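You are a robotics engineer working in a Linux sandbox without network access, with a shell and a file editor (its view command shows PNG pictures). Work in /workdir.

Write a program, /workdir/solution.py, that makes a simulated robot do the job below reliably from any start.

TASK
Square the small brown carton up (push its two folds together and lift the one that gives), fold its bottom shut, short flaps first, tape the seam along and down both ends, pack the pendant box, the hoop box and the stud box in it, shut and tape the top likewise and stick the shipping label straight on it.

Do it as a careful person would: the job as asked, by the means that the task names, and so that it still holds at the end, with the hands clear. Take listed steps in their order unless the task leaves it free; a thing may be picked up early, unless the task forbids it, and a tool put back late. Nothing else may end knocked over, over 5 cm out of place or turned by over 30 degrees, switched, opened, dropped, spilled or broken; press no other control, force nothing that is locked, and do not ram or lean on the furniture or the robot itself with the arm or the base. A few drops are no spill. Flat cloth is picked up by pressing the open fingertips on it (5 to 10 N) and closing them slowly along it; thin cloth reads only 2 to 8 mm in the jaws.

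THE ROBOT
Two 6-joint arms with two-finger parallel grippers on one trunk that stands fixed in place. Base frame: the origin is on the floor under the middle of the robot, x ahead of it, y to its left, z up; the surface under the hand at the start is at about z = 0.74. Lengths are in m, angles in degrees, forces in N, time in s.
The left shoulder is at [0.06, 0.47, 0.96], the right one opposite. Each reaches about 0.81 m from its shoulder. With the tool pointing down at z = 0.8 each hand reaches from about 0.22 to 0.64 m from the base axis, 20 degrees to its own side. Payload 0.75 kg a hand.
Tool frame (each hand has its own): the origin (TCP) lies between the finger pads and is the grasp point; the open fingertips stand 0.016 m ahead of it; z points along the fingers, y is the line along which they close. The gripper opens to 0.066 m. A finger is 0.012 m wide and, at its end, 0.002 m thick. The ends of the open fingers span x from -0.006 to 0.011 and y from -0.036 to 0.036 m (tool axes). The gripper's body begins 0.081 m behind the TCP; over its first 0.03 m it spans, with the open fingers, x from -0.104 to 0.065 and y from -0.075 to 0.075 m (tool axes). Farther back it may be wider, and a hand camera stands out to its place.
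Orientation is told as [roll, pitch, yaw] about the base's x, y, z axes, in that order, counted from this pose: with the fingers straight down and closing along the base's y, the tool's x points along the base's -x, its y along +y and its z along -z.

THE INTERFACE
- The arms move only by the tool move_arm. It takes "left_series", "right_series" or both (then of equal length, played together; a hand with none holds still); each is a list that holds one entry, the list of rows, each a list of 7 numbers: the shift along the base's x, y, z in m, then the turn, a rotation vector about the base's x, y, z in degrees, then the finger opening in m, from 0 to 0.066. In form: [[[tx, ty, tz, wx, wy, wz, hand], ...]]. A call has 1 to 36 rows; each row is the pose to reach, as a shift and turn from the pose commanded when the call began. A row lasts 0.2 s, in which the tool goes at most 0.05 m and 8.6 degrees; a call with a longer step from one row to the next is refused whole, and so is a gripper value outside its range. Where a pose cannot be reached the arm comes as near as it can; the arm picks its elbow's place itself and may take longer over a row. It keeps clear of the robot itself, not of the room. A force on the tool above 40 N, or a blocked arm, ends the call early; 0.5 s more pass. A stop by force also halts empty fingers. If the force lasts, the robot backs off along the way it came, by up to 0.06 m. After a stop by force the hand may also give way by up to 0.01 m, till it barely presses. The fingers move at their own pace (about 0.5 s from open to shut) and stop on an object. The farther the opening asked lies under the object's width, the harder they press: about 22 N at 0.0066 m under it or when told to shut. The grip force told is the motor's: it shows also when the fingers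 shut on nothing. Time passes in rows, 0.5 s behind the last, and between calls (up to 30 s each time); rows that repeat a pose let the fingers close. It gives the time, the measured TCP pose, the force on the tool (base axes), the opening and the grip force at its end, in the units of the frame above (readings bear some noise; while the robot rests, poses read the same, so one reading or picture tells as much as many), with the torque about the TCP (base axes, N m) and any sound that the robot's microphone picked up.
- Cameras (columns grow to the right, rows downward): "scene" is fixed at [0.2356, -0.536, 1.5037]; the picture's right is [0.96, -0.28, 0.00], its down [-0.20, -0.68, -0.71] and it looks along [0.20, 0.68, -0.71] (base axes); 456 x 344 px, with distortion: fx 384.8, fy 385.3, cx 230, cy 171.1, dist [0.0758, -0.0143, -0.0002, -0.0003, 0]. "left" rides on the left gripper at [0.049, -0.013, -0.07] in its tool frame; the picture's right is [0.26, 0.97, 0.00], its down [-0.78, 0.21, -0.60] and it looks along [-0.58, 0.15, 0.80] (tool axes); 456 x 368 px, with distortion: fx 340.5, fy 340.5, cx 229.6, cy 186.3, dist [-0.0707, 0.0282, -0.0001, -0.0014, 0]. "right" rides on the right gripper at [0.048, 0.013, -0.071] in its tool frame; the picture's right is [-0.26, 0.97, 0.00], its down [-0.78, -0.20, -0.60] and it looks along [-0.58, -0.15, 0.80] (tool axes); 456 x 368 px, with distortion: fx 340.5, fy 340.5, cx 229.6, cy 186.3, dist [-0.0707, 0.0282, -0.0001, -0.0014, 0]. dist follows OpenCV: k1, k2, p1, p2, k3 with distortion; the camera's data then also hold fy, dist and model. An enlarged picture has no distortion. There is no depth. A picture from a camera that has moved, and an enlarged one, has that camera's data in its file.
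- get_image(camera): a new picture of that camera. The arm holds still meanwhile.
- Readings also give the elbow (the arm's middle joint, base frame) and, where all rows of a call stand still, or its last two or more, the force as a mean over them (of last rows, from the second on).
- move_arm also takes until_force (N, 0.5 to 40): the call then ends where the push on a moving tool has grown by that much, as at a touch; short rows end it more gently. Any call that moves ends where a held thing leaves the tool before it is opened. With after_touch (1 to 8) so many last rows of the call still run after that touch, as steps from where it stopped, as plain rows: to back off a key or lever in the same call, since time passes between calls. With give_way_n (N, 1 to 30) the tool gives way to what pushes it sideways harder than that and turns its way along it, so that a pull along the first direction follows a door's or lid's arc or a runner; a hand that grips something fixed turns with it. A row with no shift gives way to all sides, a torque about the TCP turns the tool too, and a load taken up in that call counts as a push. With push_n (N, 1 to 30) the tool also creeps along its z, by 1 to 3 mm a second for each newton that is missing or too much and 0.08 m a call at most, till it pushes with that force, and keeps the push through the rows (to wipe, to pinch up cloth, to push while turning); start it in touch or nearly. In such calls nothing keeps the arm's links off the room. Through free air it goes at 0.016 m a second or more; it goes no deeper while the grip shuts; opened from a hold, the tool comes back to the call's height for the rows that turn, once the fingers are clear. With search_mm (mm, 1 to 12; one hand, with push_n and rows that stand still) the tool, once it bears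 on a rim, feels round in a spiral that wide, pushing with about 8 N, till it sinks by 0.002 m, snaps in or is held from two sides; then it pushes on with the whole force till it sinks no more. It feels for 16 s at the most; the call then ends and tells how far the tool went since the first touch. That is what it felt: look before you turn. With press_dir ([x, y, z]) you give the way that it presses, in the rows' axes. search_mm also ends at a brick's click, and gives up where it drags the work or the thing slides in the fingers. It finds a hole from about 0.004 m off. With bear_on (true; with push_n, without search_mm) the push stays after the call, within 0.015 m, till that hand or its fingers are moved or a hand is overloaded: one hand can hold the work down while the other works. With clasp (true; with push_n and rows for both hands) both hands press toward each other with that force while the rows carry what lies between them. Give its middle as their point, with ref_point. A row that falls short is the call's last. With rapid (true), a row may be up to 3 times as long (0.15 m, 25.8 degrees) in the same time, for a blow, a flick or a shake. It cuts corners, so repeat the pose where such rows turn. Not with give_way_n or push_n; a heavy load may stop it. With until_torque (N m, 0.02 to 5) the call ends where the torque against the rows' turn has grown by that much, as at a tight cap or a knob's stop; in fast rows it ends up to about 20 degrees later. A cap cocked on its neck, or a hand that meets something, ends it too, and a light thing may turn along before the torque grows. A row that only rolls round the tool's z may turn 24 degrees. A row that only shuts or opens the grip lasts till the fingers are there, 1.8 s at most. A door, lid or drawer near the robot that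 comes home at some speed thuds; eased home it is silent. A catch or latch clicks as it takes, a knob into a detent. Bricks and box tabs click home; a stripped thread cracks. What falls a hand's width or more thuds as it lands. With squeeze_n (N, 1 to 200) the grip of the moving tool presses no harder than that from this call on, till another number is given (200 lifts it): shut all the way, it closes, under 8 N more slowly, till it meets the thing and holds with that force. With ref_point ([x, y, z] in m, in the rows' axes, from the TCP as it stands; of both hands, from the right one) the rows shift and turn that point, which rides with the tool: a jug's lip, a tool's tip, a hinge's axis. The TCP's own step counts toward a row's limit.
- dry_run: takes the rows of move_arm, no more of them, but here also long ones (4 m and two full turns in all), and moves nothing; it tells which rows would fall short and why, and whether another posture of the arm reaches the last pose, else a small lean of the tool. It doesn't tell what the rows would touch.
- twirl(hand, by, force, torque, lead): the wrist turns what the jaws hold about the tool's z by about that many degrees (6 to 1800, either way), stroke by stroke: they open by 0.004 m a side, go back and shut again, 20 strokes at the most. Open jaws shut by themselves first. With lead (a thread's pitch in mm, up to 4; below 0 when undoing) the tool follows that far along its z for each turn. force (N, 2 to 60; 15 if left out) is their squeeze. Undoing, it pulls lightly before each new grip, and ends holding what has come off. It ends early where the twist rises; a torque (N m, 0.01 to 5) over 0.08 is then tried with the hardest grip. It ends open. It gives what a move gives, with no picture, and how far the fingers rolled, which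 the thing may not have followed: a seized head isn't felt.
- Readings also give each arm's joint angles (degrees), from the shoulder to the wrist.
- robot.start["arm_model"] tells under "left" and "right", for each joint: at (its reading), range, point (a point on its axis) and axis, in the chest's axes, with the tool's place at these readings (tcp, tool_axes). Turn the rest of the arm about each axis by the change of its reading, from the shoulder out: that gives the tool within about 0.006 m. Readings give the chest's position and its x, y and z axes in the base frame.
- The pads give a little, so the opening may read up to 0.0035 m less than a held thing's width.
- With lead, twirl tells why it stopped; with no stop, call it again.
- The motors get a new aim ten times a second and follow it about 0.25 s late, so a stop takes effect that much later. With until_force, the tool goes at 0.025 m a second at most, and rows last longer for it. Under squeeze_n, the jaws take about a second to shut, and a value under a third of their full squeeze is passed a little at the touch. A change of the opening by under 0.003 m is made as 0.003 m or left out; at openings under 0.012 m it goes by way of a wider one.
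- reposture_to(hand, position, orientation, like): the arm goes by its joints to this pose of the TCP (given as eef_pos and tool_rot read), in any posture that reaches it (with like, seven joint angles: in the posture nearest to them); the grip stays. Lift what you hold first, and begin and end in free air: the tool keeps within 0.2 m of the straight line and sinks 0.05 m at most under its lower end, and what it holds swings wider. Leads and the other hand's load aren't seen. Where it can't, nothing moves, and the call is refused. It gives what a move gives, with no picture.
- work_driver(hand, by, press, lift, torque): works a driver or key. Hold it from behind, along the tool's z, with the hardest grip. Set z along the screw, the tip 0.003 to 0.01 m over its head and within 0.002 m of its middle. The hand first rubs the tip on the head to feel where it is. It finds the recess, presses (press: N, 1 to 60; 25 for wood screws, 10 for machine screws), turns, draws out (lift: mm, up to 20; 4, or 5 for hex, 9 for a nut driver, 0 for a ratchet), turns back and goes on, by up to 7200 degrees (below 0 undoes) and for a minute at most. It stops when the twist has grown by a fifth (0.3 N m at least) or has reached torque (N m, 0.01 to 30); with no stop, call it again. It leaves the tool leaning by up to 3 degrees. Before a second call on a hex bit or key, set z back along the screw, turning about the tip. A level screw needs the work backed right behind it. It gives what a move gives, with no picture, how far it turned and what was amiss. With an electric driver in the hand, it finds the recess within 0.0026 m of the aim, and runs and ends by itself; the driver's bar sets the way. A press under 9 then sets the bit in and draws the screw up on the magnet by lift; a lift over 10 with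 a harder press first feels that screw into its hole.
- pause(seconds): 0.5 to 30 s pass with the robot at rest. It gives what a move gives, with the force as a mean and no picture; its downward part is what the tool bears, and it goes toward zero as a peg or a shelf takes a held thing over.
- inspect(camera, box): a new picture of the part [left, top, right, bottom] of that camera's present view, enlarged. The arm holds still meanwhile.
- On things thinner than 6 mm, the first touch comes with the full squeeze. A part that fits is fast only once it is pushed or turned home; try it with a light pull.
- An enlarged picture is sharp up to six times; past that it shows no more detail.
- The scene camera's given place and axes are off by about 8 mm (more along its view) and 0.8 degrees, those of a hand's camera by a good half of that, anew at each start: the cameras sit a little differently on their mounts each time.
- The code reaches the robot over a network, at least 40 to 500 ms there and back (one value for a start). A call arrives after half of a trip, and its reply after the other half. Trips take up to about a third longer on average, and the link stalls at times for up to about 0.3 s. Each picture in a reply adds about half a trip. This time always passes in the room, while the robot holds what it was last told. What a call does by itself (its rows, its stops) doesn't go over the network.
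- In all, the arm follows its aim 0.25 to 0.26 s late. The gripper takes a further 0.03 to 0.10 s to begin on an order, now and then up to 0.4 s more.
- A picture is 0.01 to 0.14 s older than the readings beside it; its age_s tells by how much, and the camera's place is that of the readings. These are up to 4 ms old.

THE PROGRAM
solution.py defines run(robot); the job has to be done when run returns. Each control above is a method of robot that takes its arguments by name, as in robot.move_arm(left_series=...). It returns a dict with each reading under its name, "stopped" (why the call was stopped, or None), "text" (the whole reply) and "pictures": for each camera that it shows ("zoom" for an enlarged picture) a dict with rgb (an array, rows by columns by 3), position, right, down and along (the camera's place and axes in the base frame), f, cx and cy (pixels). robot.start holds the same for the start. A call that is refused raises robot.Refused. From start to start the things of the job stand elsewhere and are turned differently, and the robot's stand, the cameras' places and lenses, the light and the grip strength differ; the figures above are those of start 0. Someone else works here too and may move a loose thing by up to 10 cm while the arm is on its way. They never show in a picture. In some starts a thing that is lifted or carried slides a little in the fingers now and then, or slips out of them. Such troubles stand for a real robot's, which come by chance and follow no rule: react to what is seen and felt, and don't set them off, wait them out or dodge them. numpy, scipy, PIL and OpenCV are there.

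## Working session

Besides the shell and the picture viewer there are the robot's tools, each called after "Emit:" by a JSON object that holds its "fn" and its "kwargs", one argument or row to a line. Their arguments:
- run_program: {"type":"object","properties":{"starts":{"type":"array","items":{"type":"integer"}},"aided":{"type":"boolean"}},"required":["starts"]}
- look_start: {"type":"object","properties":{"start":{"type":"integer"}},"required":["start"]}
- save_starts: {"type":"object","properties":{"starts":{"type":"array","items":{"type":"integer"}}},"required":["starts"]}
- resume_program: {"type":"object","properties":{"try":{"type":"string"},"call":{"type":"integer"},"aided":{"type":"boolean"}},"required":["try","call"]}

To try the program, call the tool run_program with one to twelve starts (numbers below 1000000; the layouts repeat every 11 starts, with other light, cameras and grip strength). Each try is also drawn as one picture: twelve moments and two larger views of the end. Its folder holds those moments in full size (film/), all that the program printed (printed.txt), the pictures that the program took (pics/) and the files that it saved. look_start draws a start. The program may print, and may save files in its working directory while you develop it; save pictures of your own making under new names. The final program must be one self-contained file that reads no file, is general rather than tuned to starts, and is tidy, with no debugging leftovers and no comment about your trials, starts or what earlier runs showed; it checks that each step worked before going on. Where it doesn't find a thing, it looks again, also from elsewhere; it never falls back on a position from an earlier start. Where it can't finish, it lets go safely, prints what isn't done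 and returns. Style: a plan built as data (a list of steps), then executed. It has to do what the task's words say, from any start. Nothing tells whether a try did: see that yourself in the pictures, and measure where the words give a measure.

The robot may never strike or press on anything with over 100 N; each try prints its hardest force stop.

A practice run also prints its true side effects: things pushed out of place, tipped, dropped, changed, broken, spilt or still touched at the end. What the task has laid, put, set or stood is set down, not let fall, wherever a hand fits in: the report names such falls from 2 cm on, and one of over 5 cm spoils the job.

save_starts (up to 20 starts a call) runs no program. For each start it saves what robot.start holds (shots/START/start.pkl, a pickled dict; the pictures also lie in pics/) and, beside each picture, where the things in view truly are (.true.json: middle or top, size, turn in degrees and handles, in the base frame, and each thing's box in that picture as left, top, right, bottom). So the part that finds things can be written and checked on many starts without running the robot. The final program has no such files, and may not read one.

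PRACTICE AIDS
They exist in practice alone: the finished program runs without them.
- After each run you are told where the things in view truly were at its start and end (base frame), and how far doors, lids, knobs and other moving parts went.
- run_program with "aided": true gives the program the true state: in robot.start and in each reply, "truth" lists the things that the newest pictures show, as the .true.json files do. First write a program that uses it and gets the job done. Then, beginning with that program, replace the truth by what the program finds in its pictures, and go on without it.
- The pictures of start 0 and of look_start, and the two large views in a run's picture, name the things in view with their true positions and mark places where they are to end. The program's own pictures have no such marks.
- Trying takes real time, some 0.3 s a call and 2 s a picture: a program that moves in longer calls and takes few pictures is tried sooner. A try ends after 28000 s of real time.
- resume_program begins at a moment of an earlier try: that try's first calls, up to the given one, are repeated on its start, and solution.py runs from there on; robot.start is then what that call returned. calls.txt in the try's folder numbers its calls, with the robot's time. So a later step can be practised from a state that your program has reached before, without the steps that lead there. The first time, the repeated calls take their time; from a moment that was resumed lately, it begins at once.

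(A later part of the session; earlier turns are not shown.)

View /workdir/runs/002_start4/film.png

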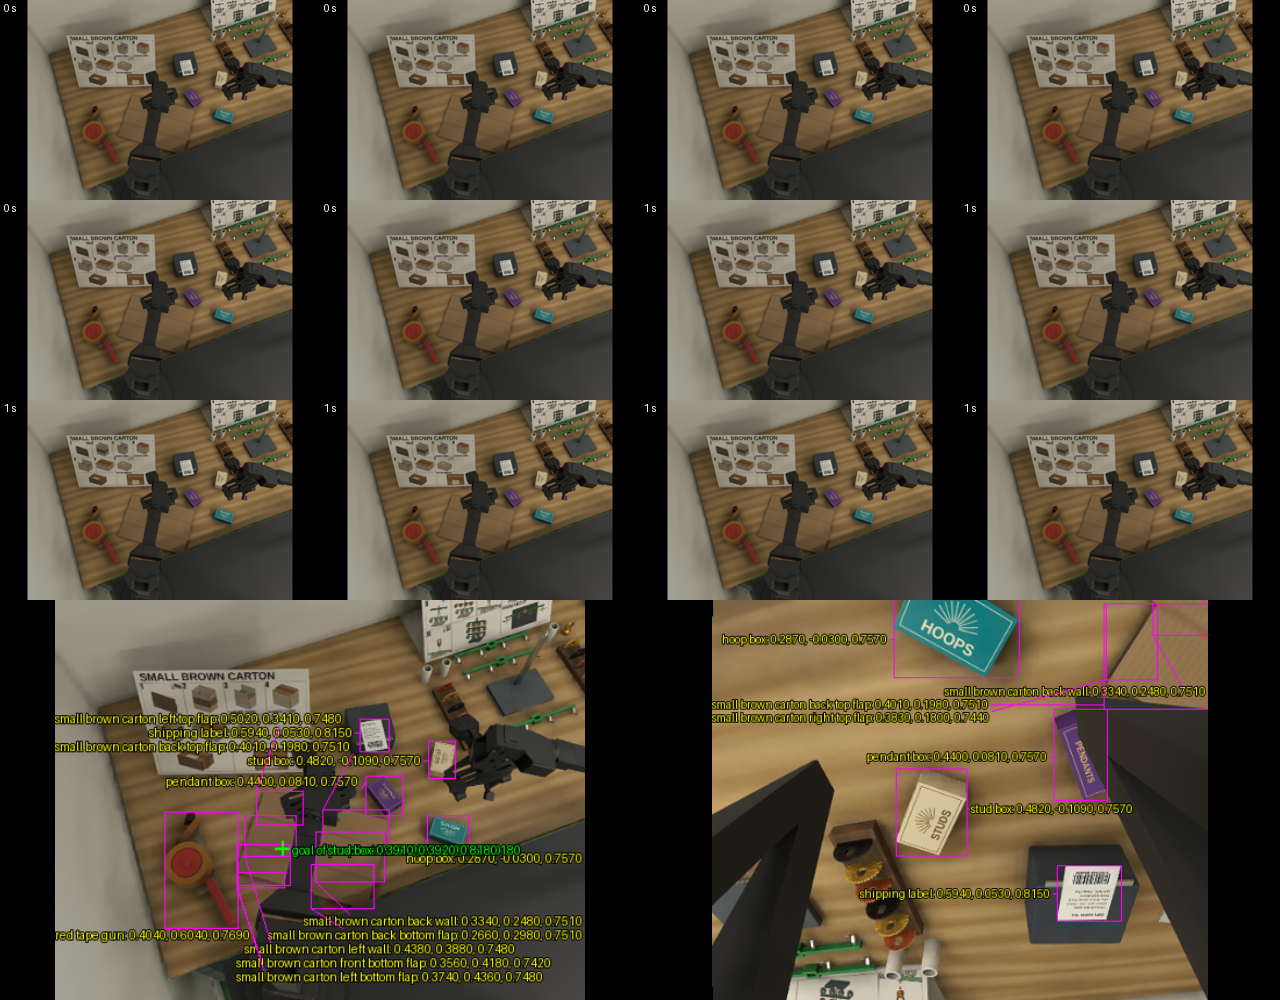

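```bash
mkdir -p /workdir/dev; cd /workdir; cat > dev/kin.py <<'E'
import numpy as np, pickle
from scipy.spatial.transform import Rotation as Rot
np.set_printoptions(precision=4,suppress=True,linewidth=160)
R0=np.diag([-1.,1.,-1.])
def rv(v): return Rot.from_rotvec(np.radians(np.asarray(v,float))).as_matrix()
def rvec(R): return np.degrees(Rot.from_matrix(R).as_rotvec())
def rpy(a): return Rot.from_euler('xyz',a,degrees=True).as_matrix()@R0
def unit(v):
    v=np.asarray(v,float); return v/np.linalg.norm(v)
def frame(z,y=None,x=None):
    z=unit(z)
    if y is not None:
        y=np.asarray(y,float); y=unit(y-z*(y@z)); x=np.cross(y,z)
    else:
        x=np.asarray(x,float); x=unit(x-z*(x@z)); y=np.cross(z,x)
    return np.column_stack([x,y,z])
def axang(a,t):
    K=np.array([[0,-a[2],a[1]],[a[2],0,-a[0]],[-a[1],a[0],0]])
    return np.eye(3)+np.sin(t)*K+(1-np.cos(t))*K@K
class Kin:
    J=[0,1,3,4,5,6]
    def __init__(s,start,side):
        m=start['arm_model'][side]; c=np.array(start['chest position'])
        s.at=np.array(m['at'])[s.J]; s.rng=np.array(m['range'])[s.J]
        s.pt=np.array(m['point'])[s.J]+c; s.ax=np.array([unit(m['axis'][j]) for j in s.J])
        s.tcp=np.array(m['tcp'])+c; s.R=Rot.from_matrix(np.array(m['tool_axes']).T).as_matrix()
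    def fk(s,q,full=False):
        R=np.eye(3); t=np.zeros(3); P=[];A=[]
        for i in range(6):
            p=R@s.pt[i]+t; a=R@s.ax[i]; P.append(p);A.append(a)
            D=axang(a,np.radians(q[i]-s.at[i])); R=D@R; t=D@(t-p)+p
        if full: return R@s.tcp+t,R@s.R,np.array(P),np.array(A)
        return R@s.tcp+t,R@s.R
    def ik(s,p,R,q0=None,n=60):
        q=np.array(s.at if q0 is None else q0,float)
        for _ in range(n):
            pp,RR,P,A=s.fk(q,True)
            e=np.r_[p-pp,0.2*np.radians(rvec(R@RR.T))]
            if np.linalg.norm(e)<2e-5: break
            Jm=np.vstack([np.cross(A,pp-P).T,0.2*A.T])
            dq=np.degrees(Jm.T@np.linalg.solve(Jm@Jm.T+1e-4*np.eye(6),e))
            dq*=min(1,15/max(abs(dq).max(),1e-9))
            q=np.clip(q+dq,s.rng[:,0],s.rng[:,1])
        return q,np.linalg.norm(e)
E
cat > solution.py <<'E'
import sys,time; sys.path.insert(0,'/workdir/dev')
from kin import *
def run(robot):
    s=robot.start
    p=np.array(s['left_eef_pos']); R=rpy(s['left_tool_rot'])
    def go(p1,R1,w=0.066):
        nonlocal p,R
        d=p1-p; a=rvec(R1@R.T); n=int(max(np.linalg.norm(d)/0.04,np.linalg.norm(a)/8))+1
        rows=[list(d*k/n)+list(a*k/n)+[w] for k in range(1,n+1)]
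        t=time.time()
        r=robot.move_arm(left_series=[rows]); p,R=p1,R1
        print('wall',time.time()-t,'rows',n,'cmd',p,r['left_eef_pos'],rvec(rpy(r['left_tool_rot'])@R.T),list(r['pictures']))
        return r
    r=go(np.array([0.35,0.6,0.95]),R0)
    print(r['text']); print(r.keys())
    robot.get_image(camera='left')
    r=go(np.array([0.46,0.64,0.87]),R0)
    robot.get_image(camera='left')
    r=go(np.array([0.5,0.70,0.84]),frame([0,-0.3,-1],x=[0,1,0]))
    robot.get_image(camera='left')
    r=go(np.array([0.5,0.58,0.84]),frame([0,0.3,-1],x=[-1,0,0]))
    r=go(np.array([0.5,0.58,0.84]),frame([0,0.3,-1],x=[0,-1,0]))
    r=robot.get_image(camera='left')
    print(r['text']); print(r['truth'])
    r=robot.dry_run(left_series=[[[0,0,0.1,0,0,0,0.06],[0.6,0,0.1,0,0,0,0.06]]])
    print(r)
E
```

```text
(no output)
```

Emit:
{"fn": "run_program", "kwargs": {
  "starts": [4],
  "aided": true
}}

```text
start 4: the program ran to its end; ended at 14 s after 10 calls; force stops 0; side effects: none; picture: runs/003_start4/film.png
truly, at the start (base frame, m): pendant box middle [0.44, 0.081, 0.757], turned 13.0 degrees; small brown carton inside top [0.391, 0.392, 0.818], turned -127.0 degrees; hoop box middle [0.287, -0.03, 0.757], turned 49.0 degrees; stud box middle [0.482, -0.109, 0.757], turned 145.0 degrees; shipping label middle [0.594, 0.053, 0.815], turned -101.0 degrees; small brown carton back wall middle [0.334, 0.248, 0.751], turned to 178.0 degrees (shut 90.0, open 0.0); small brown carton back bottom flap middle [0.266, 0.298, 0.751], turned to 0.0 degrees (shut 90.0, open 0.0); small brown carton back top flap middle [0.401, 0.198, 0.751], turned to 0.0 degrees (shut 90.0, open 0.0); small brown carton left wall middle [0.438, 0.388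, 0.748], turned to 2.0 degrees (shut 90.0, open 0.0); small brown carton right top flap middle [0.383, 0.18, 0.744], turned to -0.0 degrees (shut 90.0, open 0.0); small brown carton front bottom flap middle [0.356, 0.418, 0.742], turned to 0.0 degrees (shut 90.0, open 0.0); small brown carton left bottom flap middle [0.374, 0.436, 0.748], turned to 0.0 degrees (shut 90.0, open 0.0); small brown carton front top flap middle [0.49, 0.318, 0.742], turned to 0.0 degrees (shut 90.0, open 0.0); small brown carton left top flap middle [0.502, 0.341, 0.748], turned to 0.0 degrees (shut 90.0, open 0.0); red tape gun middle [0.404, 0.604, 0.769], turned 10.0 degrees; black fan pendant middle [0.505, -0.215, 0.77], turned -90.0 degrees
truly, at the end (base frame, m): pendant box middle [0.44, 0.081, 0.757], turned 13.0 degrees; small brown carton inside top [0.391, 0.392, 0.818], turned -127.0 degrees; hoop box middle [0.287, -0.03, 0.757], turned 49.0 degrees; stud box middle [0.482, -0.109, 0.757], turned 145.0 degrees; shipping label middle [0.594, 0.053, 0.815], turned -101.0 degrees; red tape gun middle [0.404, 0.604, 0.769], turned 10.0 degrees; small brown carton left bottom flap middle [0.374, 0.436, 0.748], turned to 0.0 degrees (shut 90.0, open 0.0); small brown carton left wall middle [0.438, 0.388, 0.748], turned to 2.0 degrees (shut 90.0, open 0.0); small brown carton front bottom flap middle [0.356, 0.418, 0.742], turned to 0.0 degrees (shut 90.0, open 0.0); small brown carton left top flap middle [0.502, 0.341, 0.748], turned to 0.0 degrees (shut 90.0, open 0.0); small brown carton front top flap middle [0.49, 0.318, 0.742], turned to 0.0 degrees (shut 90.0, open 0.0); leaflet middle [0.744, 0.403, 0.873], turned -110.0 degrees; small brown carton back bottom flap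 middle [0.266, 0.298, 0.751], turned to 0.0 degrees (shut 90.0, open 0.0); small brown carton back wall middle [0.334, 0.248, 0.751], turned to 178.0 degrees (shut 90.0, open 0.0); small brown carton right top flap middle [0.383, 0.18, 0.744], turned to -0.0 degrees (shut 90.0, open 0.0); small brown carton back top flap middle [0.401, 0.198, 0.751], turned to 0.0 degrees (shut 90.0, open 0.0)
truly, parts that move: small brown carton back wall turns from 90 (shut) to 0 (open) degrees: 178 at the start, 178 to 178 on the way, 178 at the end; small brown carton back bottom flap turns from 90 (shut) to 0 (open) degrees: 0 at the start, 0 to 0 on the way, 0 at the end; small brown carton back top flap turns from 90 (shut) to 0 (open) degrees: 0 at the start, 0 to 0 on the way, 0 at the end; small brown carton left wall turns from 90 (shut) to 0 (open) degrees: 2 at the start, 2 to 2 on the way, 2 at the end; small brown carton right top flap turns from 90 (shut) to 0 (open) degrees: -0 at the start, -0 to -0 on the way, -0 at the end; small brown carton front bottom flap turns from 90 (shut) to 0 (open) degrees: 0 at the start, 0 to 0 on the way, 0 at the end; small brown carton left bottom flap turns from 90 (shut) to 0 (open) degrees: 0 at the start, 0 to 0 on the way, 0 at the end; small brown carton front top flap turns from 90 (shut) to 0 (open) degrees: 0 at the start, 0 to 0 on the way, 0 at the end
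482, -0.109, 0.757], 'size': [0.09, 0.055, 0.034], 'yaw': 145.0, 'tilt': 0, 'foot_top_z': [0.74, 0.774]}, {'name': 'shipping label', 'centre': [0.594, 0.053, 0.815], 'size': [0.06, 0.09, 0.0], 'yaw': -101.0, 'tilt': 0, 'foot_top_z': [0.814, 0.816]}, {'name': 'red tape gun', 'centre': [0.404, 0.604, 0.769], 'size': [0.307, 0.125, 0.058], 'yaw': 10.0, 'tilt': 0, 'foot_top_z': [0.74, 0.798], 'handles': [[0.315, 0.571, 0.769]]}, {'name': 'small brown carton left bottom flap', 'centre': [0.374, 0.436, 0.748], 'handles': [[0.336, 0.435, 0.749]], 'moves': 'turns', 'axis': [-0.6, -0.8, 0.03], 'pivot': [0.405, 0.413, 0.748], 'now': 0.0, 'shut_open': [90.0, 0.0]}, {'name': 'small brown carton left wall', 'centre': [0.438, 0.388, 0.748], 'moves': 'turns', 'axis': [-0.8, 0.6, 0.0], 'pivot': [0.393, 0.328, 0.749], 'now': 2.0, 'shut_open': [90.0, 0.0]}, {'name': 'small brown carton front bottom flap', 'centre': [0.356, 0.418, 0.742], 'handles': [[0.351, 0.462, 0.742]], 'moves': 'turns', 'axis': [0.6, 0.8, 0.0], 'pivot': [0.386, 0.395, 0.742], 'now': 0.0, 'shut_open': [90.0, 0.0]}, {'name': 'small brown carton left top flap', 'centre': [0.502, 0.341, 0.748], 'handles': [[0.526, 0.323, 0.748]], 'moves': 'turns', 'axis': [0.6, 0.8, -0.03], 'pivot': [0.472, 0.363, 0.748], 'now': 0.0, 'shut_open': [90.0, 0.0]}, {'name': 'leaflet', 'centre': [0.744, 0.403, 0.873], 'size': [0.42, 0.193, 0.265], 'yaw': -110.0, 'tilt': 0, 'foot_top_z': [0.74, 1.005]}, {'name': 'small brown carton back bottom flap', 'centre': [0.266, 0.298, 0.751], 'handles': [[0.223, 0.29, 0.751]], 'moves': 'turns', 'axis': [-0.6, -0.8, 0.0], 'pivot': [0.297, 0.275, 0.751], 'now': 0.0, 'shut_open': [90.0, 0.0]}, {'name': 'small brown carton back wall', 'centre': [0.334, 0.248, 0.751], 'moves': 'turns', 'axis': [-0.8, 0.6, 0.0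], 'pivot': [0.274, 0.168, 0.749], 'now': 178.0, 'shut_open': [90.0, 0.0]}, {'name': 'small brown carton right top flap', 'centre': [0.383, 0.18, 0.744], 'handles': [[0.407, 0.162, 0.744]], 'moves': 'turns', 'axis': [-0.6, -0.8, 0.03], 'pivot': [0.352, 0.203, 0.744], 'now': -0.0, 'shut_open': [90.0, 0.0]}, {'name': 'small brown carton back top flap', 'centre': [0.401, 0.198, 0.751], 'handles': [[0.425, 0.18, 0.751]], 'moves': 'turns', 'axis': [0.6, 0.8, 0.0], 'pivot': [0.37, 0.221, 0.751], 'now': 0.0, 'shut_open': [90.0, 0.0]}, {'name': 'black fan pendant', 'centre': [0.505, -0.215, 0.77], 'size': [0.05, 0.003, 0.049], 'yaw': -90.0, 'tilt': 0, 'foot_top_z': [0.746, 0.795]}], 'pictures': {}}
```

```bash
cd /workdir; cut -c1-420 runs/003_start4/printed.txt | head -60; ls runs/003_start4/pics | grep png
cat > dev/mont.py <<'E'
import sys,glob
from PIL import Image, ImageDraw
def mont(fs,cols=3,out='/workdir/pics/m.png',scale=1.0):
    ims=[Image.open(f).convert('RGB') for f in fs]
    W=int(max(i.width for i in ims)*scale);H=int(max(i.height for i in ims)*scale)
    cols=min(cols,len(ims))
    im=Image.new('RGB',(W*cols,H*((len(ims)+cols-1)//cols)))
    for k,(f,i) in enumerate(zip(fs,ims)):
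        i=i.resize((int(i.width*scale),int(i.height*scale)),Image.LANCZOS)
        ImageDraw.Draw(i).text((3,3),f.split('/')[-1][:-4],fill=(255,255,0))
        im.paste(i,((k%cols)*W,(k//cols)*H))
    im.save(out)
if __name__=='__main__':
    mont(sys.argv[3:],int(sys.argv[1]),scale=float(sys.argv[2]))
E
python3 dev/mont.py 3 1 runs/003_start4/pics/00[1-9]*.png
```

```text
wall 0.650627613067627 rows 8 cmd [0.35 0.6  0.95] [0.3447, 0.596, 0.9505] [-1.0003  0.2991  0.1026] []
time_s: 2.2
left_eef_pos: [0.3447, 0.596, 0.9505]
left_tool_rot: [-1.0, 0.3, 0.1]
left_ft_force: [-4.9, -2.4, -0.3]
left_ft_torque: [0.02, 0.11, 0.1]
left_gripper_width: 0.0661
left_grip_force: 0.1
left_joint angles: [-24.3, -4.4, 0.0, 116.7, 0.8, 68.4, -24.6]
left_elbow: [0.0931, 0.485, 1.264]
right_eef_pos: [0.287, -0.0159, 1.0423]
right_tool_rot: [-1.2, 0.7, 0.4]
right_ft_force: [-1.5, -4.6, -2.9]
right_ft_torque: [0.09, -0.07, 0.0]
right_gripper_width: 0.0661
right_grip_force: 0.0
right_joint angles: [63.4, 35.0, 0.0, 41.5, 0.1, 104.9, 63.0]
right_elbow: [0.159, -0.273, 1.172]
left joints allow a turn about the tool's z of: [150.0, -200.0]
chest position: [-0.0002, 0.0, 0.96]
chest axes: [[1.0, 0.0, 0.0], [0.0, 1.0, 0.0], [0.0, 0.0, 1.0]]
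dict_keys(['stopped', 'text', 'time_s', 'left_eef_pos', 'left_tool_rot', 'left_ft_force', 'left_ft_torque', 'left_gripper_width', 'left_grip_force', 'left_joint angles', 'left_elbow', 'right_eef_pos', 'right_tool_rot', 'right_ft_force', 'right_ft_torque', 'right_gripper_width', 'right_grip_force', 'right_joint angles', 'right_elbow', "left joints allow a turn about the tool's z of", 'chest position', 'chest axes', 't
wall 0.5527877807617188 rows 4 cmd [0.46 0.64 0.87] [0.4536, 0.6385, 0.8712] [-1.1991  0.5021 -0.1948] []
wall 1.0308940410614014 rows 12 cmd [0.5  0.7  0.84] [0.4898, 0.6715, 0.8445] [ 1.8641  5.1106 20.9167] []
wall 0.9194915294647217 rows 12 cmd [0.5  0.58 0.84] [0.4864, 0.5541, 0.8514] [ 2.6473 -2.6779 21.1493] []
wall 0.9114854335784912 rows 12 cmd [0.5  0.58 0.84] [0.4888, 0.5518, 0.8455] [-2.4359 -1.7384 20.8511] []
taken
[{'name': 'pendant box', 'centre': [0.44, 0.081, 0.757], 'size': [0.09, 0.055, 0.034], 'yaw': 13.0, 'tilt': 0, 'foot_top_z': [0.74, 0.774]}, {'name': 'small brown carton inside', 'top': [0.391, 0.392, 0.818], 'size': [0.188, 0.138], 'yaw': -127.0}, {'name': 'hoop box', 'centre': [0.287, -0.03, 0.757], 'size': [0.09, 0.055, 0.034], 'yaw': 49.0, 'tilt': 0, 'foot_top_z': [0.74, 0.774]}, {'name': 'stud box', 'centre': [0
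{'stopped': None, 'text': 'left hand would fall short: row 2 (row 2: the arm is stretched; short by 0.466 m and 0.0 degrees; no clear posture reaches the last pose from here)', 'left hand would fall short': 'row 2 (row 2: the arm is stretched; short by 0.466 m and 0.0 degrees; no clear posture reaches the last pose from here)', 'truth': [{'name': 'pendant box', 'centre': [0.44, 0.081, 0.757], 'size': [0.09, 0.055, 0.
000_left.png
000_right.png
000_scene.png
002_left.png
004_left.png
007_left.png
011_left.png
```

View /workdir/pics/m.png

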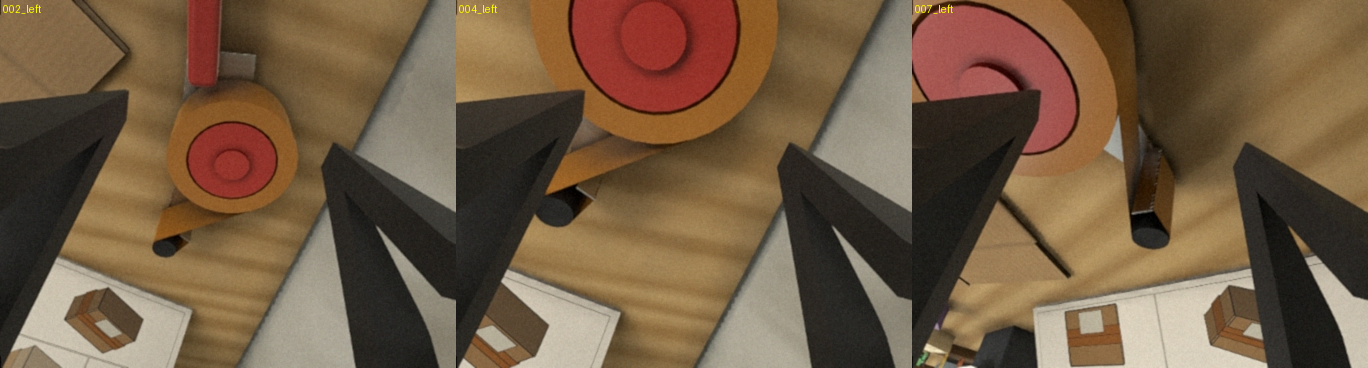

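```bash
cd /workdir; cat > dev/lib.py <<'E'
from kin import *
import time, cv2
class Hand:
    def __init__(s,B,side):
        s.B=B; s.side=side; s.kin=Kin(B.robot.start,side) if 'arm_model' in B.robot.start else Kin(pickle.load(open('/workdir/shots/0/start.pkl','rb')),side)
        s.p=s.pos.copy(); s.R=s.rot.copy(); s.w=min(0.066,max(0,s.width))
    @property
    def pos(s): return np.array(s.B.last[s.side+'_eef_pos'])
    @property
    def rot(s): return rpy(s.B.last[s.side+'_tool_rot'])
    @property
    def force(s): return np.array(s.B.last[s.side+'_ft_force'])
    @property
    def width(s): return s.B.last[s.side+'_gripper_width']
    @property
    def q(s): return np.array(s.B.last[s.side+'_joint angles'])[Kin.J]
    def sync(s): s.p=s.pos.copy(); s.R=s.rot.copy()
    def __repr__(s): return f"{s.side[0]} {s.pos} dp {np.round((s.pos-s.p)*1000,1)} dR {np.round(rvec(s.rot@s.R.T),1)} F {s.force} w {s.width}"
class Bot:
    def __init__(s,robot):
        s.robot=robot; s.last=robot.start; s.truth={}
        s.note(robot.start)
        s.L=Hand(s,'left'); s.R=Hand(s,'right'); s.n=0
    def note(s,r):
        if 'left_eef_pos' in r: s.last=r
        for t in r.get('truth',[]): s.truth[t['name'].replace('small brown ','')]=t
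        return r
    def pic(s,cam='scene',box=None):
        r=s.robot.get_image(camera=cam) if box is None else s.robot.inspect(camera=cam,box=[int(b) for b in box])
        s.note(r); return list(r['pictures'].values())[0]
    def play(s,tracks,v=0.04,wv=8,**kw):
        """tracks: {hand:[(p,R,w)...]} equal length key poses"""
        hs=list(tracks); cur={h:(h.p,h.R,h.w) for h in hs}; dense={h:[] for h in hs}
        for k in range(len(tracks[hs[0]])):
            n=1;nx={}
            for h in hs:
                t=list(tracks[h][k])+[None]*2; c=cur[h]
                nx[h]=(np.array(c[0] if t[0] is None else t[0],float),c[1] if t[1] is None else t[1],c[2] if t[2] is None else t[2])
                n=max(n,int(np.ceil(max(np.linalg.norm(nx[h][0]-c[0])/v,np.linalg.norm(rvec(nx[h][1]@c[1].T))/wv)-1e-6)))
            for h in hs:
                c=cur[h];e=nx[h];a=rvec(e[1]@c[1].T)
                for i in range(1,n+1): dense[h].append((c[0]+(e[0]-c[0])*i/n,rv(a*i/n)@c[1],c[2]+(e[2]-c[2])*i/n))
                cur[h]=e
        N=len(dense[hs[0]]); r=None
        for i in range(0,N,36):
            args={h.side+'_series':[[[float(x) for x in (*(p-h.p),*rvec(R@h.R.T),min(0.066,max(0,w)))] for p,R,w in dense[h][i:i+36]]] for h in hs}
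            r=s.note(s.robot.move_arm(**args,**kw))
            if r['stopped']:
                print('   stopped:',r['stopped'])
                for h in hs: h.sync()
                return r
            for h in hs: h.p,h.R,h.w=dense[h][i:i+36][-1]
        return r
    def go(s,h,p=None,R=None,w=None,**kw): return s.play({h:[(p,R,w)]},**kw)
    def settle(s,h,p,R=None,n=2,tol=0.0015):
        for _ in range(n):
            e=np.array(p)-h.pos; a=rvec(R@h.rot.T) if R is not None else np.zeros(3)
            if np.linalg.norm(e)<tol and np.linalg.norm(a)<1: break
            s.go(h,h.p+e,rv(a)@h.R)
    def jump(s,h,p,R,like=None):
        a=Rot.from_matrix(R@R0.T).as_euler('xyz',degrees=True)
        kw={} if like is None else {'like':[float(x) for x in np.insert(like,2,0)]}
        s.note(s.robot.reposture_to(hand=h.side,position=[float(x) for x in p],orientation=[float(x) for x in a],**kw))
        h.p=np.array(p,float);h.R=R
CAM={'left':(np.array([0.049,-0.013,-0.07]),np.array([[0.26,0.97,0],[-0.78,0.21,-0.6],[-0.58,0.15,0.8]]).T),
     'right':(np.array([0.048,0.013,-0.071]),np.array([[-0.26,0.97,0],[-0.78,-0.2,-0.6],[-0.58,-0.15,0.8]]).T)}
def campose(side,eye,target,down):
    """tool pose for a camera at eye looking at target, picture's down near 'down'"""
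    C=frame(np.array(target)-np.array(eye),y=down); c,Rc=CAM[side]; Rc=Rot.from_matrix(Rc).as_matrix()
    R=C@Rc.T; return np.array(eye)-R@c,R
def proj(c,P):
    P=np.asarray(P,float)-np.array(c['position']); z=P@np.array(c['along']); x=P@np.array(c['right'])/z; y=P@np.array(c['down'])/z
    if 'dist' in c:
        k1,k2,p1,p2,k3=c['dist']; r=x*x+y*y; f=1+k1*r+k2*r*r+k3*r**3
        x,y=x*f+2*p1*x*y+p2*(r+2*x*x),y*f+p1*(r+2*y*y)+2*p2*x*y
    return np.stack([c['f']*x+c['cx'],c.get('fy',c['f'])*y+c['cy']],-1)
def zoom(B,P,half,cam='scene',c=None):
    c=c or B.scene; u,v=proj(c,P); d=half*c['f']/((np.array(P)-c['position'])@np.array(c['along']))
    H,W=c['rgb'].shape[:2]
    return B.pic(cam,[max(0,u-d),max(0,v-d*0.76),min(W,u+d),min(H,v+d*0.76)])
E
cat > solution.py <<'E'
import sys,time; sys.path.insert(0,'/workdir/dev')
from lib import *
def run(robot):
    B=Bot(robot); L,R=B.L,B.R; B.scene=robot.start['pictures']['scene']
    zoom(B,[0.404,0.604,0.77],0.2)
    zoom(B,[0.53,0.64,0.77],0.12)
    nose=np.array([0.53,0.645,0.77])
    for eye,down in [([0.53,0.645,0.94],[1,0,0]),([0.48,0.78,0.88],[0,0,1]),([0.51,0.78,0.93],[0,0,1]),([0.62,0.72,0.93],[0,0,1]),([0.50,0.52,0.90],[0,0,1])]:
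        p,Rr=campose('left',eye,nose,down); print(p,Rr[:,2],L.kin.ik(p,Rr))
        B.go(L,L.p+[0,0,0.04])
        try: B.jump(L,p,Rr)
        except robot.Refused as e: print(e); continue
        print(L)
        c=B.pic('left'); zoom(B,nose,0.06,'left',c)
    lab=np.array([0.594,0.053,0.81])
    zoom(B,lab,0.12)
    B.go(L,L.p+[0,0,0.1]);B.jump(L,[0.4,0.3,0.95],R0)
    for eye,down in [([0.42,0.02,0.88],[0,0,1]),([0.52,0.2,0.90],[0,0,1])]:
        p,Rr=campose('left',eye,lab,down); print(p,Rr[:,2],L.kin.ik(p,Rr))
        B.go(R,[0.3,-0.3,1.0])
        try: B.jump(L,p,Rr)
        except robot.Refused as e: print(e); continue
        print(L)
        c=B.pic('left')
E
```

```text
(no output)
```

Emit:
{"fn": "run_program", "kwargs": {
  "starts": [4]
}}

```text
start 4: the program ran to its end; ended at 26 s after 27 calls; force stops 1, the hardest at 40 N; side effects: none; picture: runs/004_start4/film.png
truly, at the start (base frame, m): pendant box middle [0.44, 0.081, 0.757], turned 13.0 degrees; small brown carton inside top [0.391, 0.392, 0.818], turned -127.0 degrees; hoop box middle [0.287, -0.03, 0.757], turned 49.0 degrees; stud box middle [0.482, -0.109, 0.757], turned 145.0 degrees; shipping label middle [0.594, 0.053, 0.815], turned -101.0 degrees; small brown carton back wall middle [0.334, 0.248, 0.751], turned to 178.0 degrees (shut 90.0, open 0.0); small brown carton back bottom flap middle [0.266, 0.298, 0.751], turned to 0.0 degrees (shut 90.0, open 0.0); small brown carton back top flap middle [0.401, 0.198, 0.751], turned to 0.0 degrees (shut 90.0, open 0.0); small brown carton left wall middle [0.438, 0.388, 0.748], turned to 2.0 degrees (shut 90.0, open 0.0); small brown carton right top flap middle [0.383, 0.18, 0.744], turned to -0.0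 degrees (shut 90.0, open 0.0); small brown carton front bottom flap middle [0.356, 0.418, 0.742], turned to 0.0 degrees (shut 90.0, open 0.0); small brown carton left bottom flap middle [0.374, 0.436, 0.748], turned to 0.0 degrees (shut 90.0, open 0.0); small brown carton front top flap middle [0.49, 0.318, 0.742], turned to 0.0 degrees (shut 90.0, open 0.0); small brown carton left top flap middle [0.502, 0.341, 0.748], turned to 0.0 degrees (shut 90.0, open 0.0); red tape gun middle [0.404, 0.604, 0.769], turned 10.0 degrees; black fan pendant middle [0.505, -0.215, 0.77], turned -90.0 degrees
truly, at the end (base frame, m): pendant box middle [0.44, 0.081, 0.757], turned 13.0 degrees; small brown carton inside top [0.391, 0.392, 0.818], turned -127.0 degrees; hoop box middle [0.287, -0.03, 0.757], turned 49.0 degrees; stud box middle [0.482, -0.109, 0.757], turned 145.0 degrees; shipping label middle [0.594, 0.053, 0.815], turned -101.0 degrees; label feeder middle [0.631, 0.046, 0.777], turned -101.0 degrees; small brown carton back top flap middle [0.401, 0.198, 0.751], turned to 0.0 degrees (shut 90.0, open 0.0); small brown carton left top flap middle [0.502, 0.341, 0.748], turned to 0.0 degrees (shut 90.0, open 0.0); small brown carton back wall middle [0.334, 0.248, 0.751], turned to 178.0 degrees (shut 90.0, open 0.0); small brown carton left wall middle [0.438, 0.388, 0.748], turned to 2.0 degrees (shut 90.0, open 0.0); black fan pendant middle [0.505, -0.215, 0.77], turned -90.0 degrees; leaflet middle [0.744, 0.403, 0.873], turned -110.0 degrees; small brown carton back bottom flap middle [0.266, 0.298, 0.751], turned to 0.0 degrees (shut 90.0, open 0.0); gold fan pendant middle [0.541, -0.215, 0.77], turned -90.0 degrees; hook bar middle [0.497, -0.42,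 0.748], turned -90.0 degrees; small brown carton front bottom flap middle [0.356, 0.418, 0.742], turned to 0.0 degrees (shut 90.0, open 0.0)
truly, parts that move: small brown carton back wall turns from 90 (shut) to 0 (open) degrees: 178 at the start, 178 to 178 on the way, 178 at the end; small brown carton back bottom flap turns from 90 (shut) to 0 (open) degrees: 0 at the start, 0 to 0 on the way, 0 at the end; small brown carton back top flap turns from 90 (shut) to 0 (open) degrees: 0 at the start, 0 to 0 on the way, 0 at the end; small brown carton left wall turns from 90 (shut) to 0 (open) degrees: 2 at the start, 2 to 2 on the way, 2 at the end; small brown carton right top flap turns from 90 (shut) to 0 (open) degrees: -0 at the start, -0 to -0 on the way, -0 at the end; small brown carton front bottom flap turns from 90 (shut) to 0 (open) degrees: 0 at the start, 0 to 0 on the way, 0 at the end; small brown carton left bottom flap turns from 90 (shut) to 0 (open) degrees: 0 at the start, 0 to 0 on the way, 0 at the end; small brown carton front top flap turns from 90 (shut) to 0 (open) degrees: 0 at the start, 0 to 0 on the way, 0 at the end
[0.5288 0.6451 0.8536] [-0.5978  0.0024 -0.8016] (array([-16.4648,  67.0124,  20.8117, -12.266 , 123.1477, -35.3993]), np.float64(0.06658207201714654))
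it found no way there; nothing moved
[0.5037 0.7163 0.8266] [ 0.0974 -0.2561 -0.9617] (array([ -35.0127,   42.0893,   72.3475,   16.3398,   70.3136, -125.8362]), np.float64(6.824524800652273e-07))
l [0.5207 0.6664 0.8268] dp [ 17.  -49.9   0.2] dR [-1.3  1.1 -4.4] F [-11.8 -19.3   6.9] w 0.0661
[0.5182 0.7254 0.8635] [ 0.0119 -0.0643 -0.9979] (array([ -30.4575,   40.9108,   65.552 ,    3.609 ,   74.835 , -127.9983]), np.float64(8.428619475138906e-07))
l [0.5175 0.6703 0.8389] dp [ -0.7 -55.1 -24.6] dR [-7.6  3.4  0.6] F [ 0.3 -0.2  0.3] w 0.0661
[0.5816 0.6879 0.8596] [ 0.0083  0.0038 -1.    ] (array([ -22.6419,   49.8415,   49.5104,   -0.0312,   80.0957, -175.    ]), np.float64(0.009844205493889997))
it found no way there; nothing moved
[0.5139 0.5783 0.8377] [ 0.03    0.1353 -0.9904] (array([-10.2783,  29.4707,  91.9601,  -8.8456,  55.8224,  56.0467]), np.float64(1.0161585920932066e-05))
l [0.5085 0.5784 0.8223] dp [ -5.4   0.1 -15.4] dR [-0.5  2.3  0.1] F [ 9.8  2.6 -2.6] w 0.0661
[0.4985 0.035  0.8471] [ 0.5161  0.1003 -0.8506] (array([ 53.5884,  52.958 ,  51.7643, -31.777 ,  64.2794,  60.6677]), np.float64(1.3948406542604429e-05))
l [0.4932 0.0389 0.8346] dp [ -5.3   3.9 -12.5] dR [ 1.5  1.5 -0.4] F [-7.3 10.9  2.3] w 0.0661
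[0.5539 0.1328 0.8575] [ 0.1894 -0.3709 -0.9091] (array([ 29.9719,  42.0979,  68.1127,  17.1434,  50.1026, -57.0265]), np.float64(1.0786020756055285e-06))
l [0.5486 0.1353 0.833 ] dp [ -5.3   2.5 -24.5] dR [1.4 2.4 0.1] F [13.7 -6.8 -1.9] w 0.0661
```

```bash
cd /workdir; ls runs/004_start4/pics/*.png | xargs -n1 basename | tr '\n' ' '; python3 dev/mont.py 4 1 $(ls runs/004_start4/pics/*.png | grep -v /000_)
```

```text
000_left.png 000_right.png 000_scene.png 001_zoom.png 002_zoom.png 008_left.png 009_zoom.png 012_left.png 013_zoom.png 019_left.png 020_zoom.png 021_zoom.png 028_left.png 031_left.png 
```

View /workdir/pics/m.png

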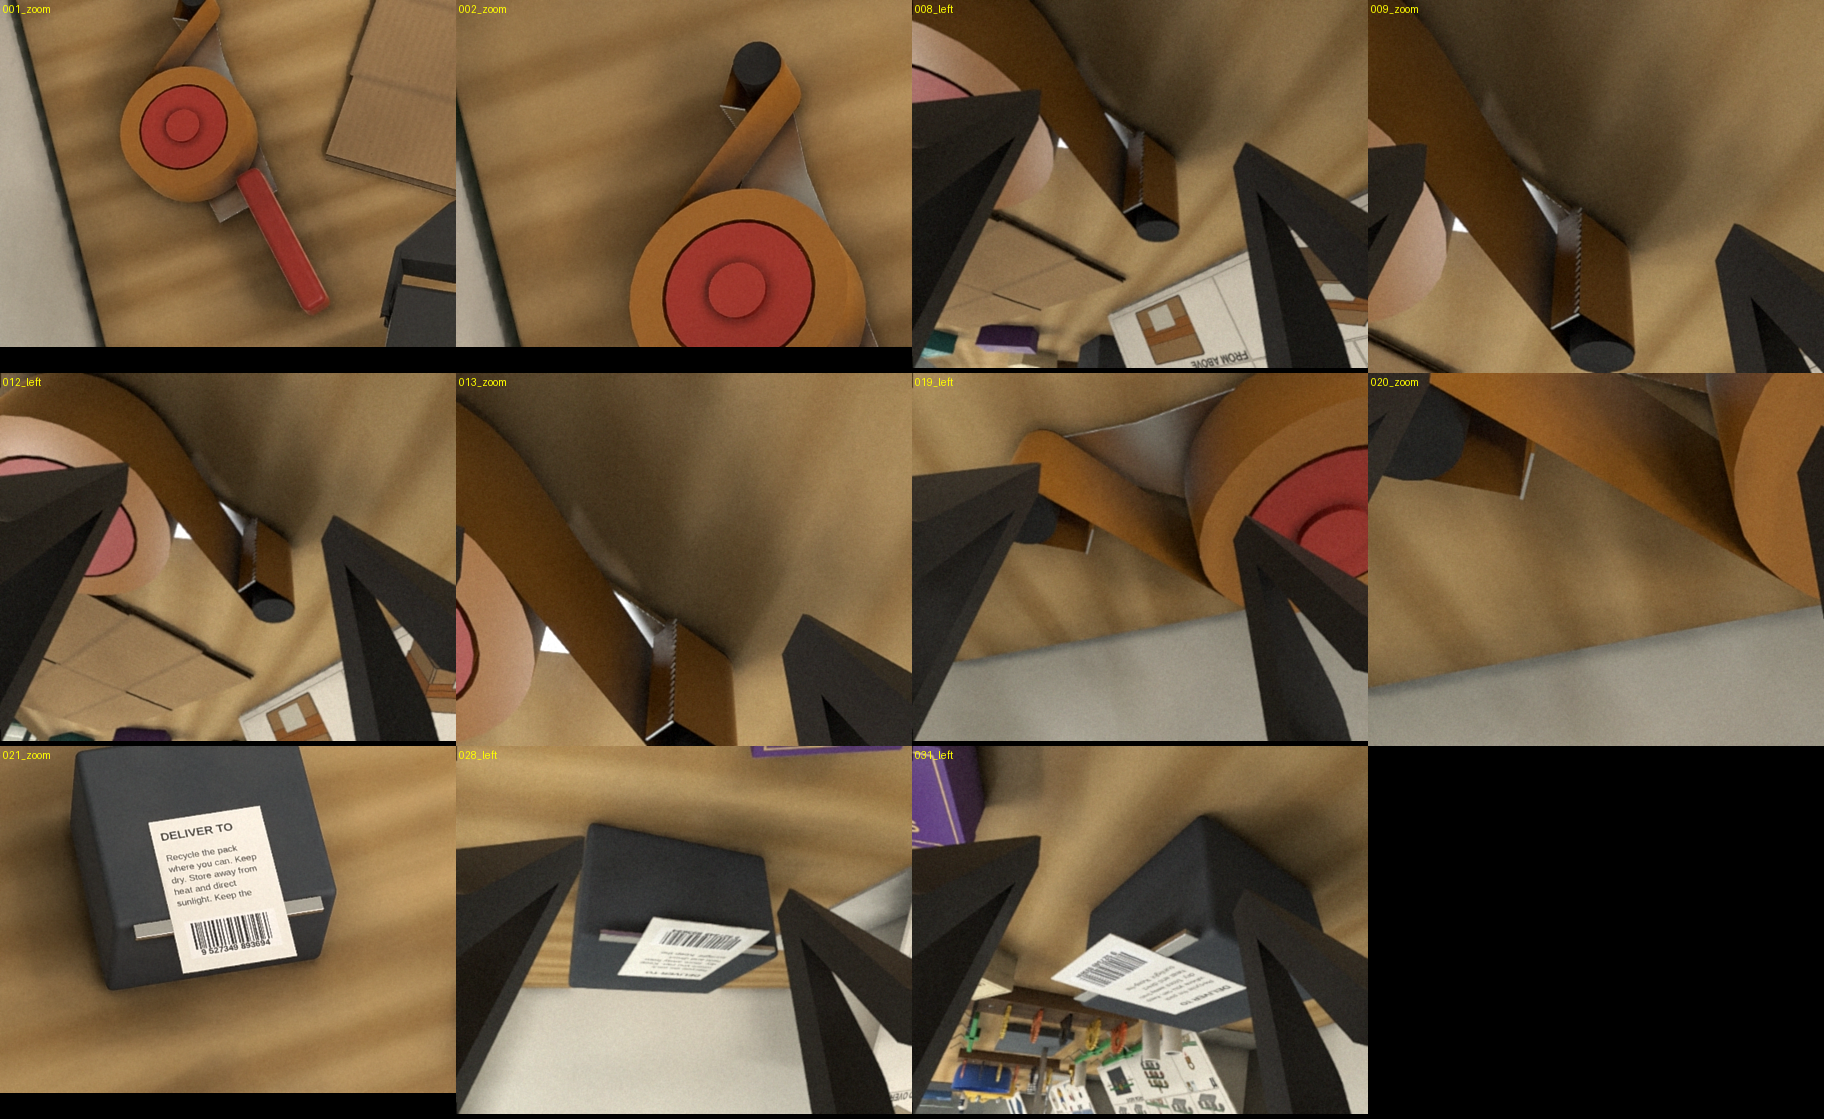

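```bash
cd /workdir; cat > dev/rect.py <<'E'
import sys; sys.path.insert(0,'/workdir/dev')
from lib import *
import json
def load(f):
    c=json.load(open(f[:-4]+'.json')); c['rgb']=cv2.imread(f)[:,:,::-1].copy(); return c
def ortho(c,o,ex,ey,xr,yr,res=0.0005,grid=0.02):
    xs=np.arange(xr[0],xr[1],res); ys=np.arange(yr[1],yr[0],-res)
    X,Y=np.meshgrid(xs,ys); P=np.array(o)+X[...,None]*np.array(ex)+Y[...,None]*np.array(ey)
    uv=proj(c,P).astype(np.float32)
    im=cv2.remap(c['rgb'],uv[...,0],uv[...,1],cv2.INTER_CUBIC)
    if grid:
        for x in np.arange(np.ceil(xr[0]/grid)*grid,xr[1],grid):
            for y in np.arange(np.ceil(yr[0]/grid)*grid,yr[1],grid):
                cv2.circle(im,(int(round((x-xr[0])/res)),int(round((yr[1]-y)/res))),3 if abs(x)<1e-6 or abs(y)<1e-6 else 1,(0,255,255),-1)
    return im
def save(im,f='/workdir/pics/m.png'): cv2.imwrite(f,im[:,:,::-1])
E
python3 -c "
import sys; sys.path.insert(0,'dev')
from rect import *
a=np.radians(10); ex=[np.cos(a),np.sin(a),0]; ey=[-np.sin(a),np.cos(a),0]
ims=[]
for f,z in [('runs/002_start4/pics/006_zoom.png',0.795),('runs/004_start4/pics/002_zoom.png',0.795),('runs/002_start4/pics/006_zoom.png',0.78)]:
    ims.append(ortho(load(f),[0.404,0.604,z],ex,ey,[-0.18,0.18],[-0.08,0.08],res=0.0004))
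save(np.vstack(ims))
"
```

```text
(no output)
```

View /workdir/pics/m.png

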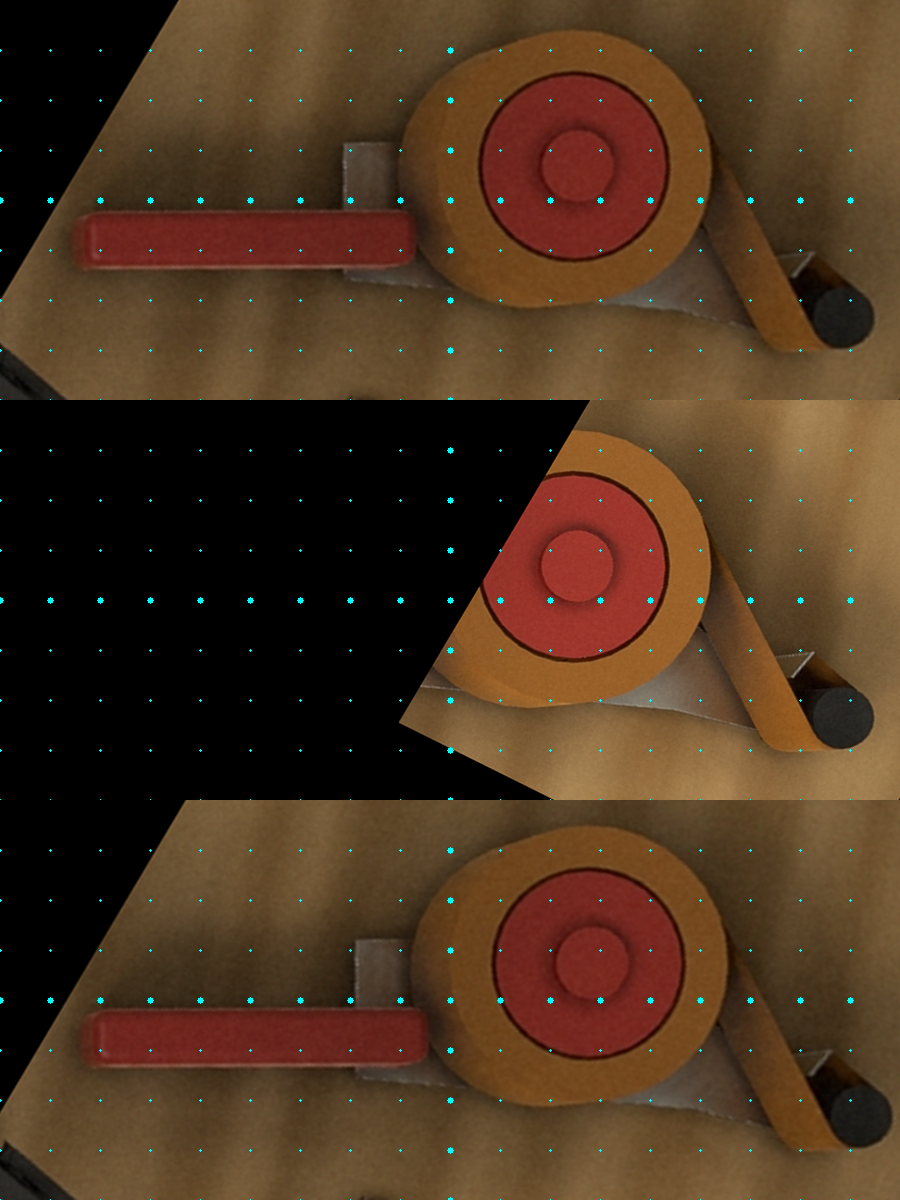

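```bash
cd /workdir; cat > solution.py <<'E'
import sys,time; sys.path.insert(0,'/workdir/dev')
from lib import *
def run(robot):
    B=Bot(robot); L,R=B.L,B.R; B.scene=robot.start['pictures']['scene']
    B.play({L:[([0.3,0.55,1.2],frame([1,0,-0.5],y=[0,1,0]))],R:[([0.42,-0.5,1.1],R0)]})
    print(L,R)
    B.pic('scene')
    pickle.dump(B.truth,open('truth.pkl','wb'))
E
```

```text
(no output)
```

```bash
cd /workdir; python3 -c "
import sys; sys.path.insert(0,'dev')
from rect import *
ims=[]
for i in range(11):
    im=ortho(load(f'shots/{i}/pics/000_scene.png'),[0,0,0.745],[0,-1,0],[1,0,0],[-0.75,0.5],[0.05,0.85],res=0.0022,grid=0.1)
    cv2.putText(im,str(i),(5,20),0,0.7,(255,255,0),2); ims.append(im)
ims.append(ims[0]*0)
save(np.vstack([np.hstack(ims[k:k+3]) for k in range(0,12,3)]))
"
```

```text
(no output)
```

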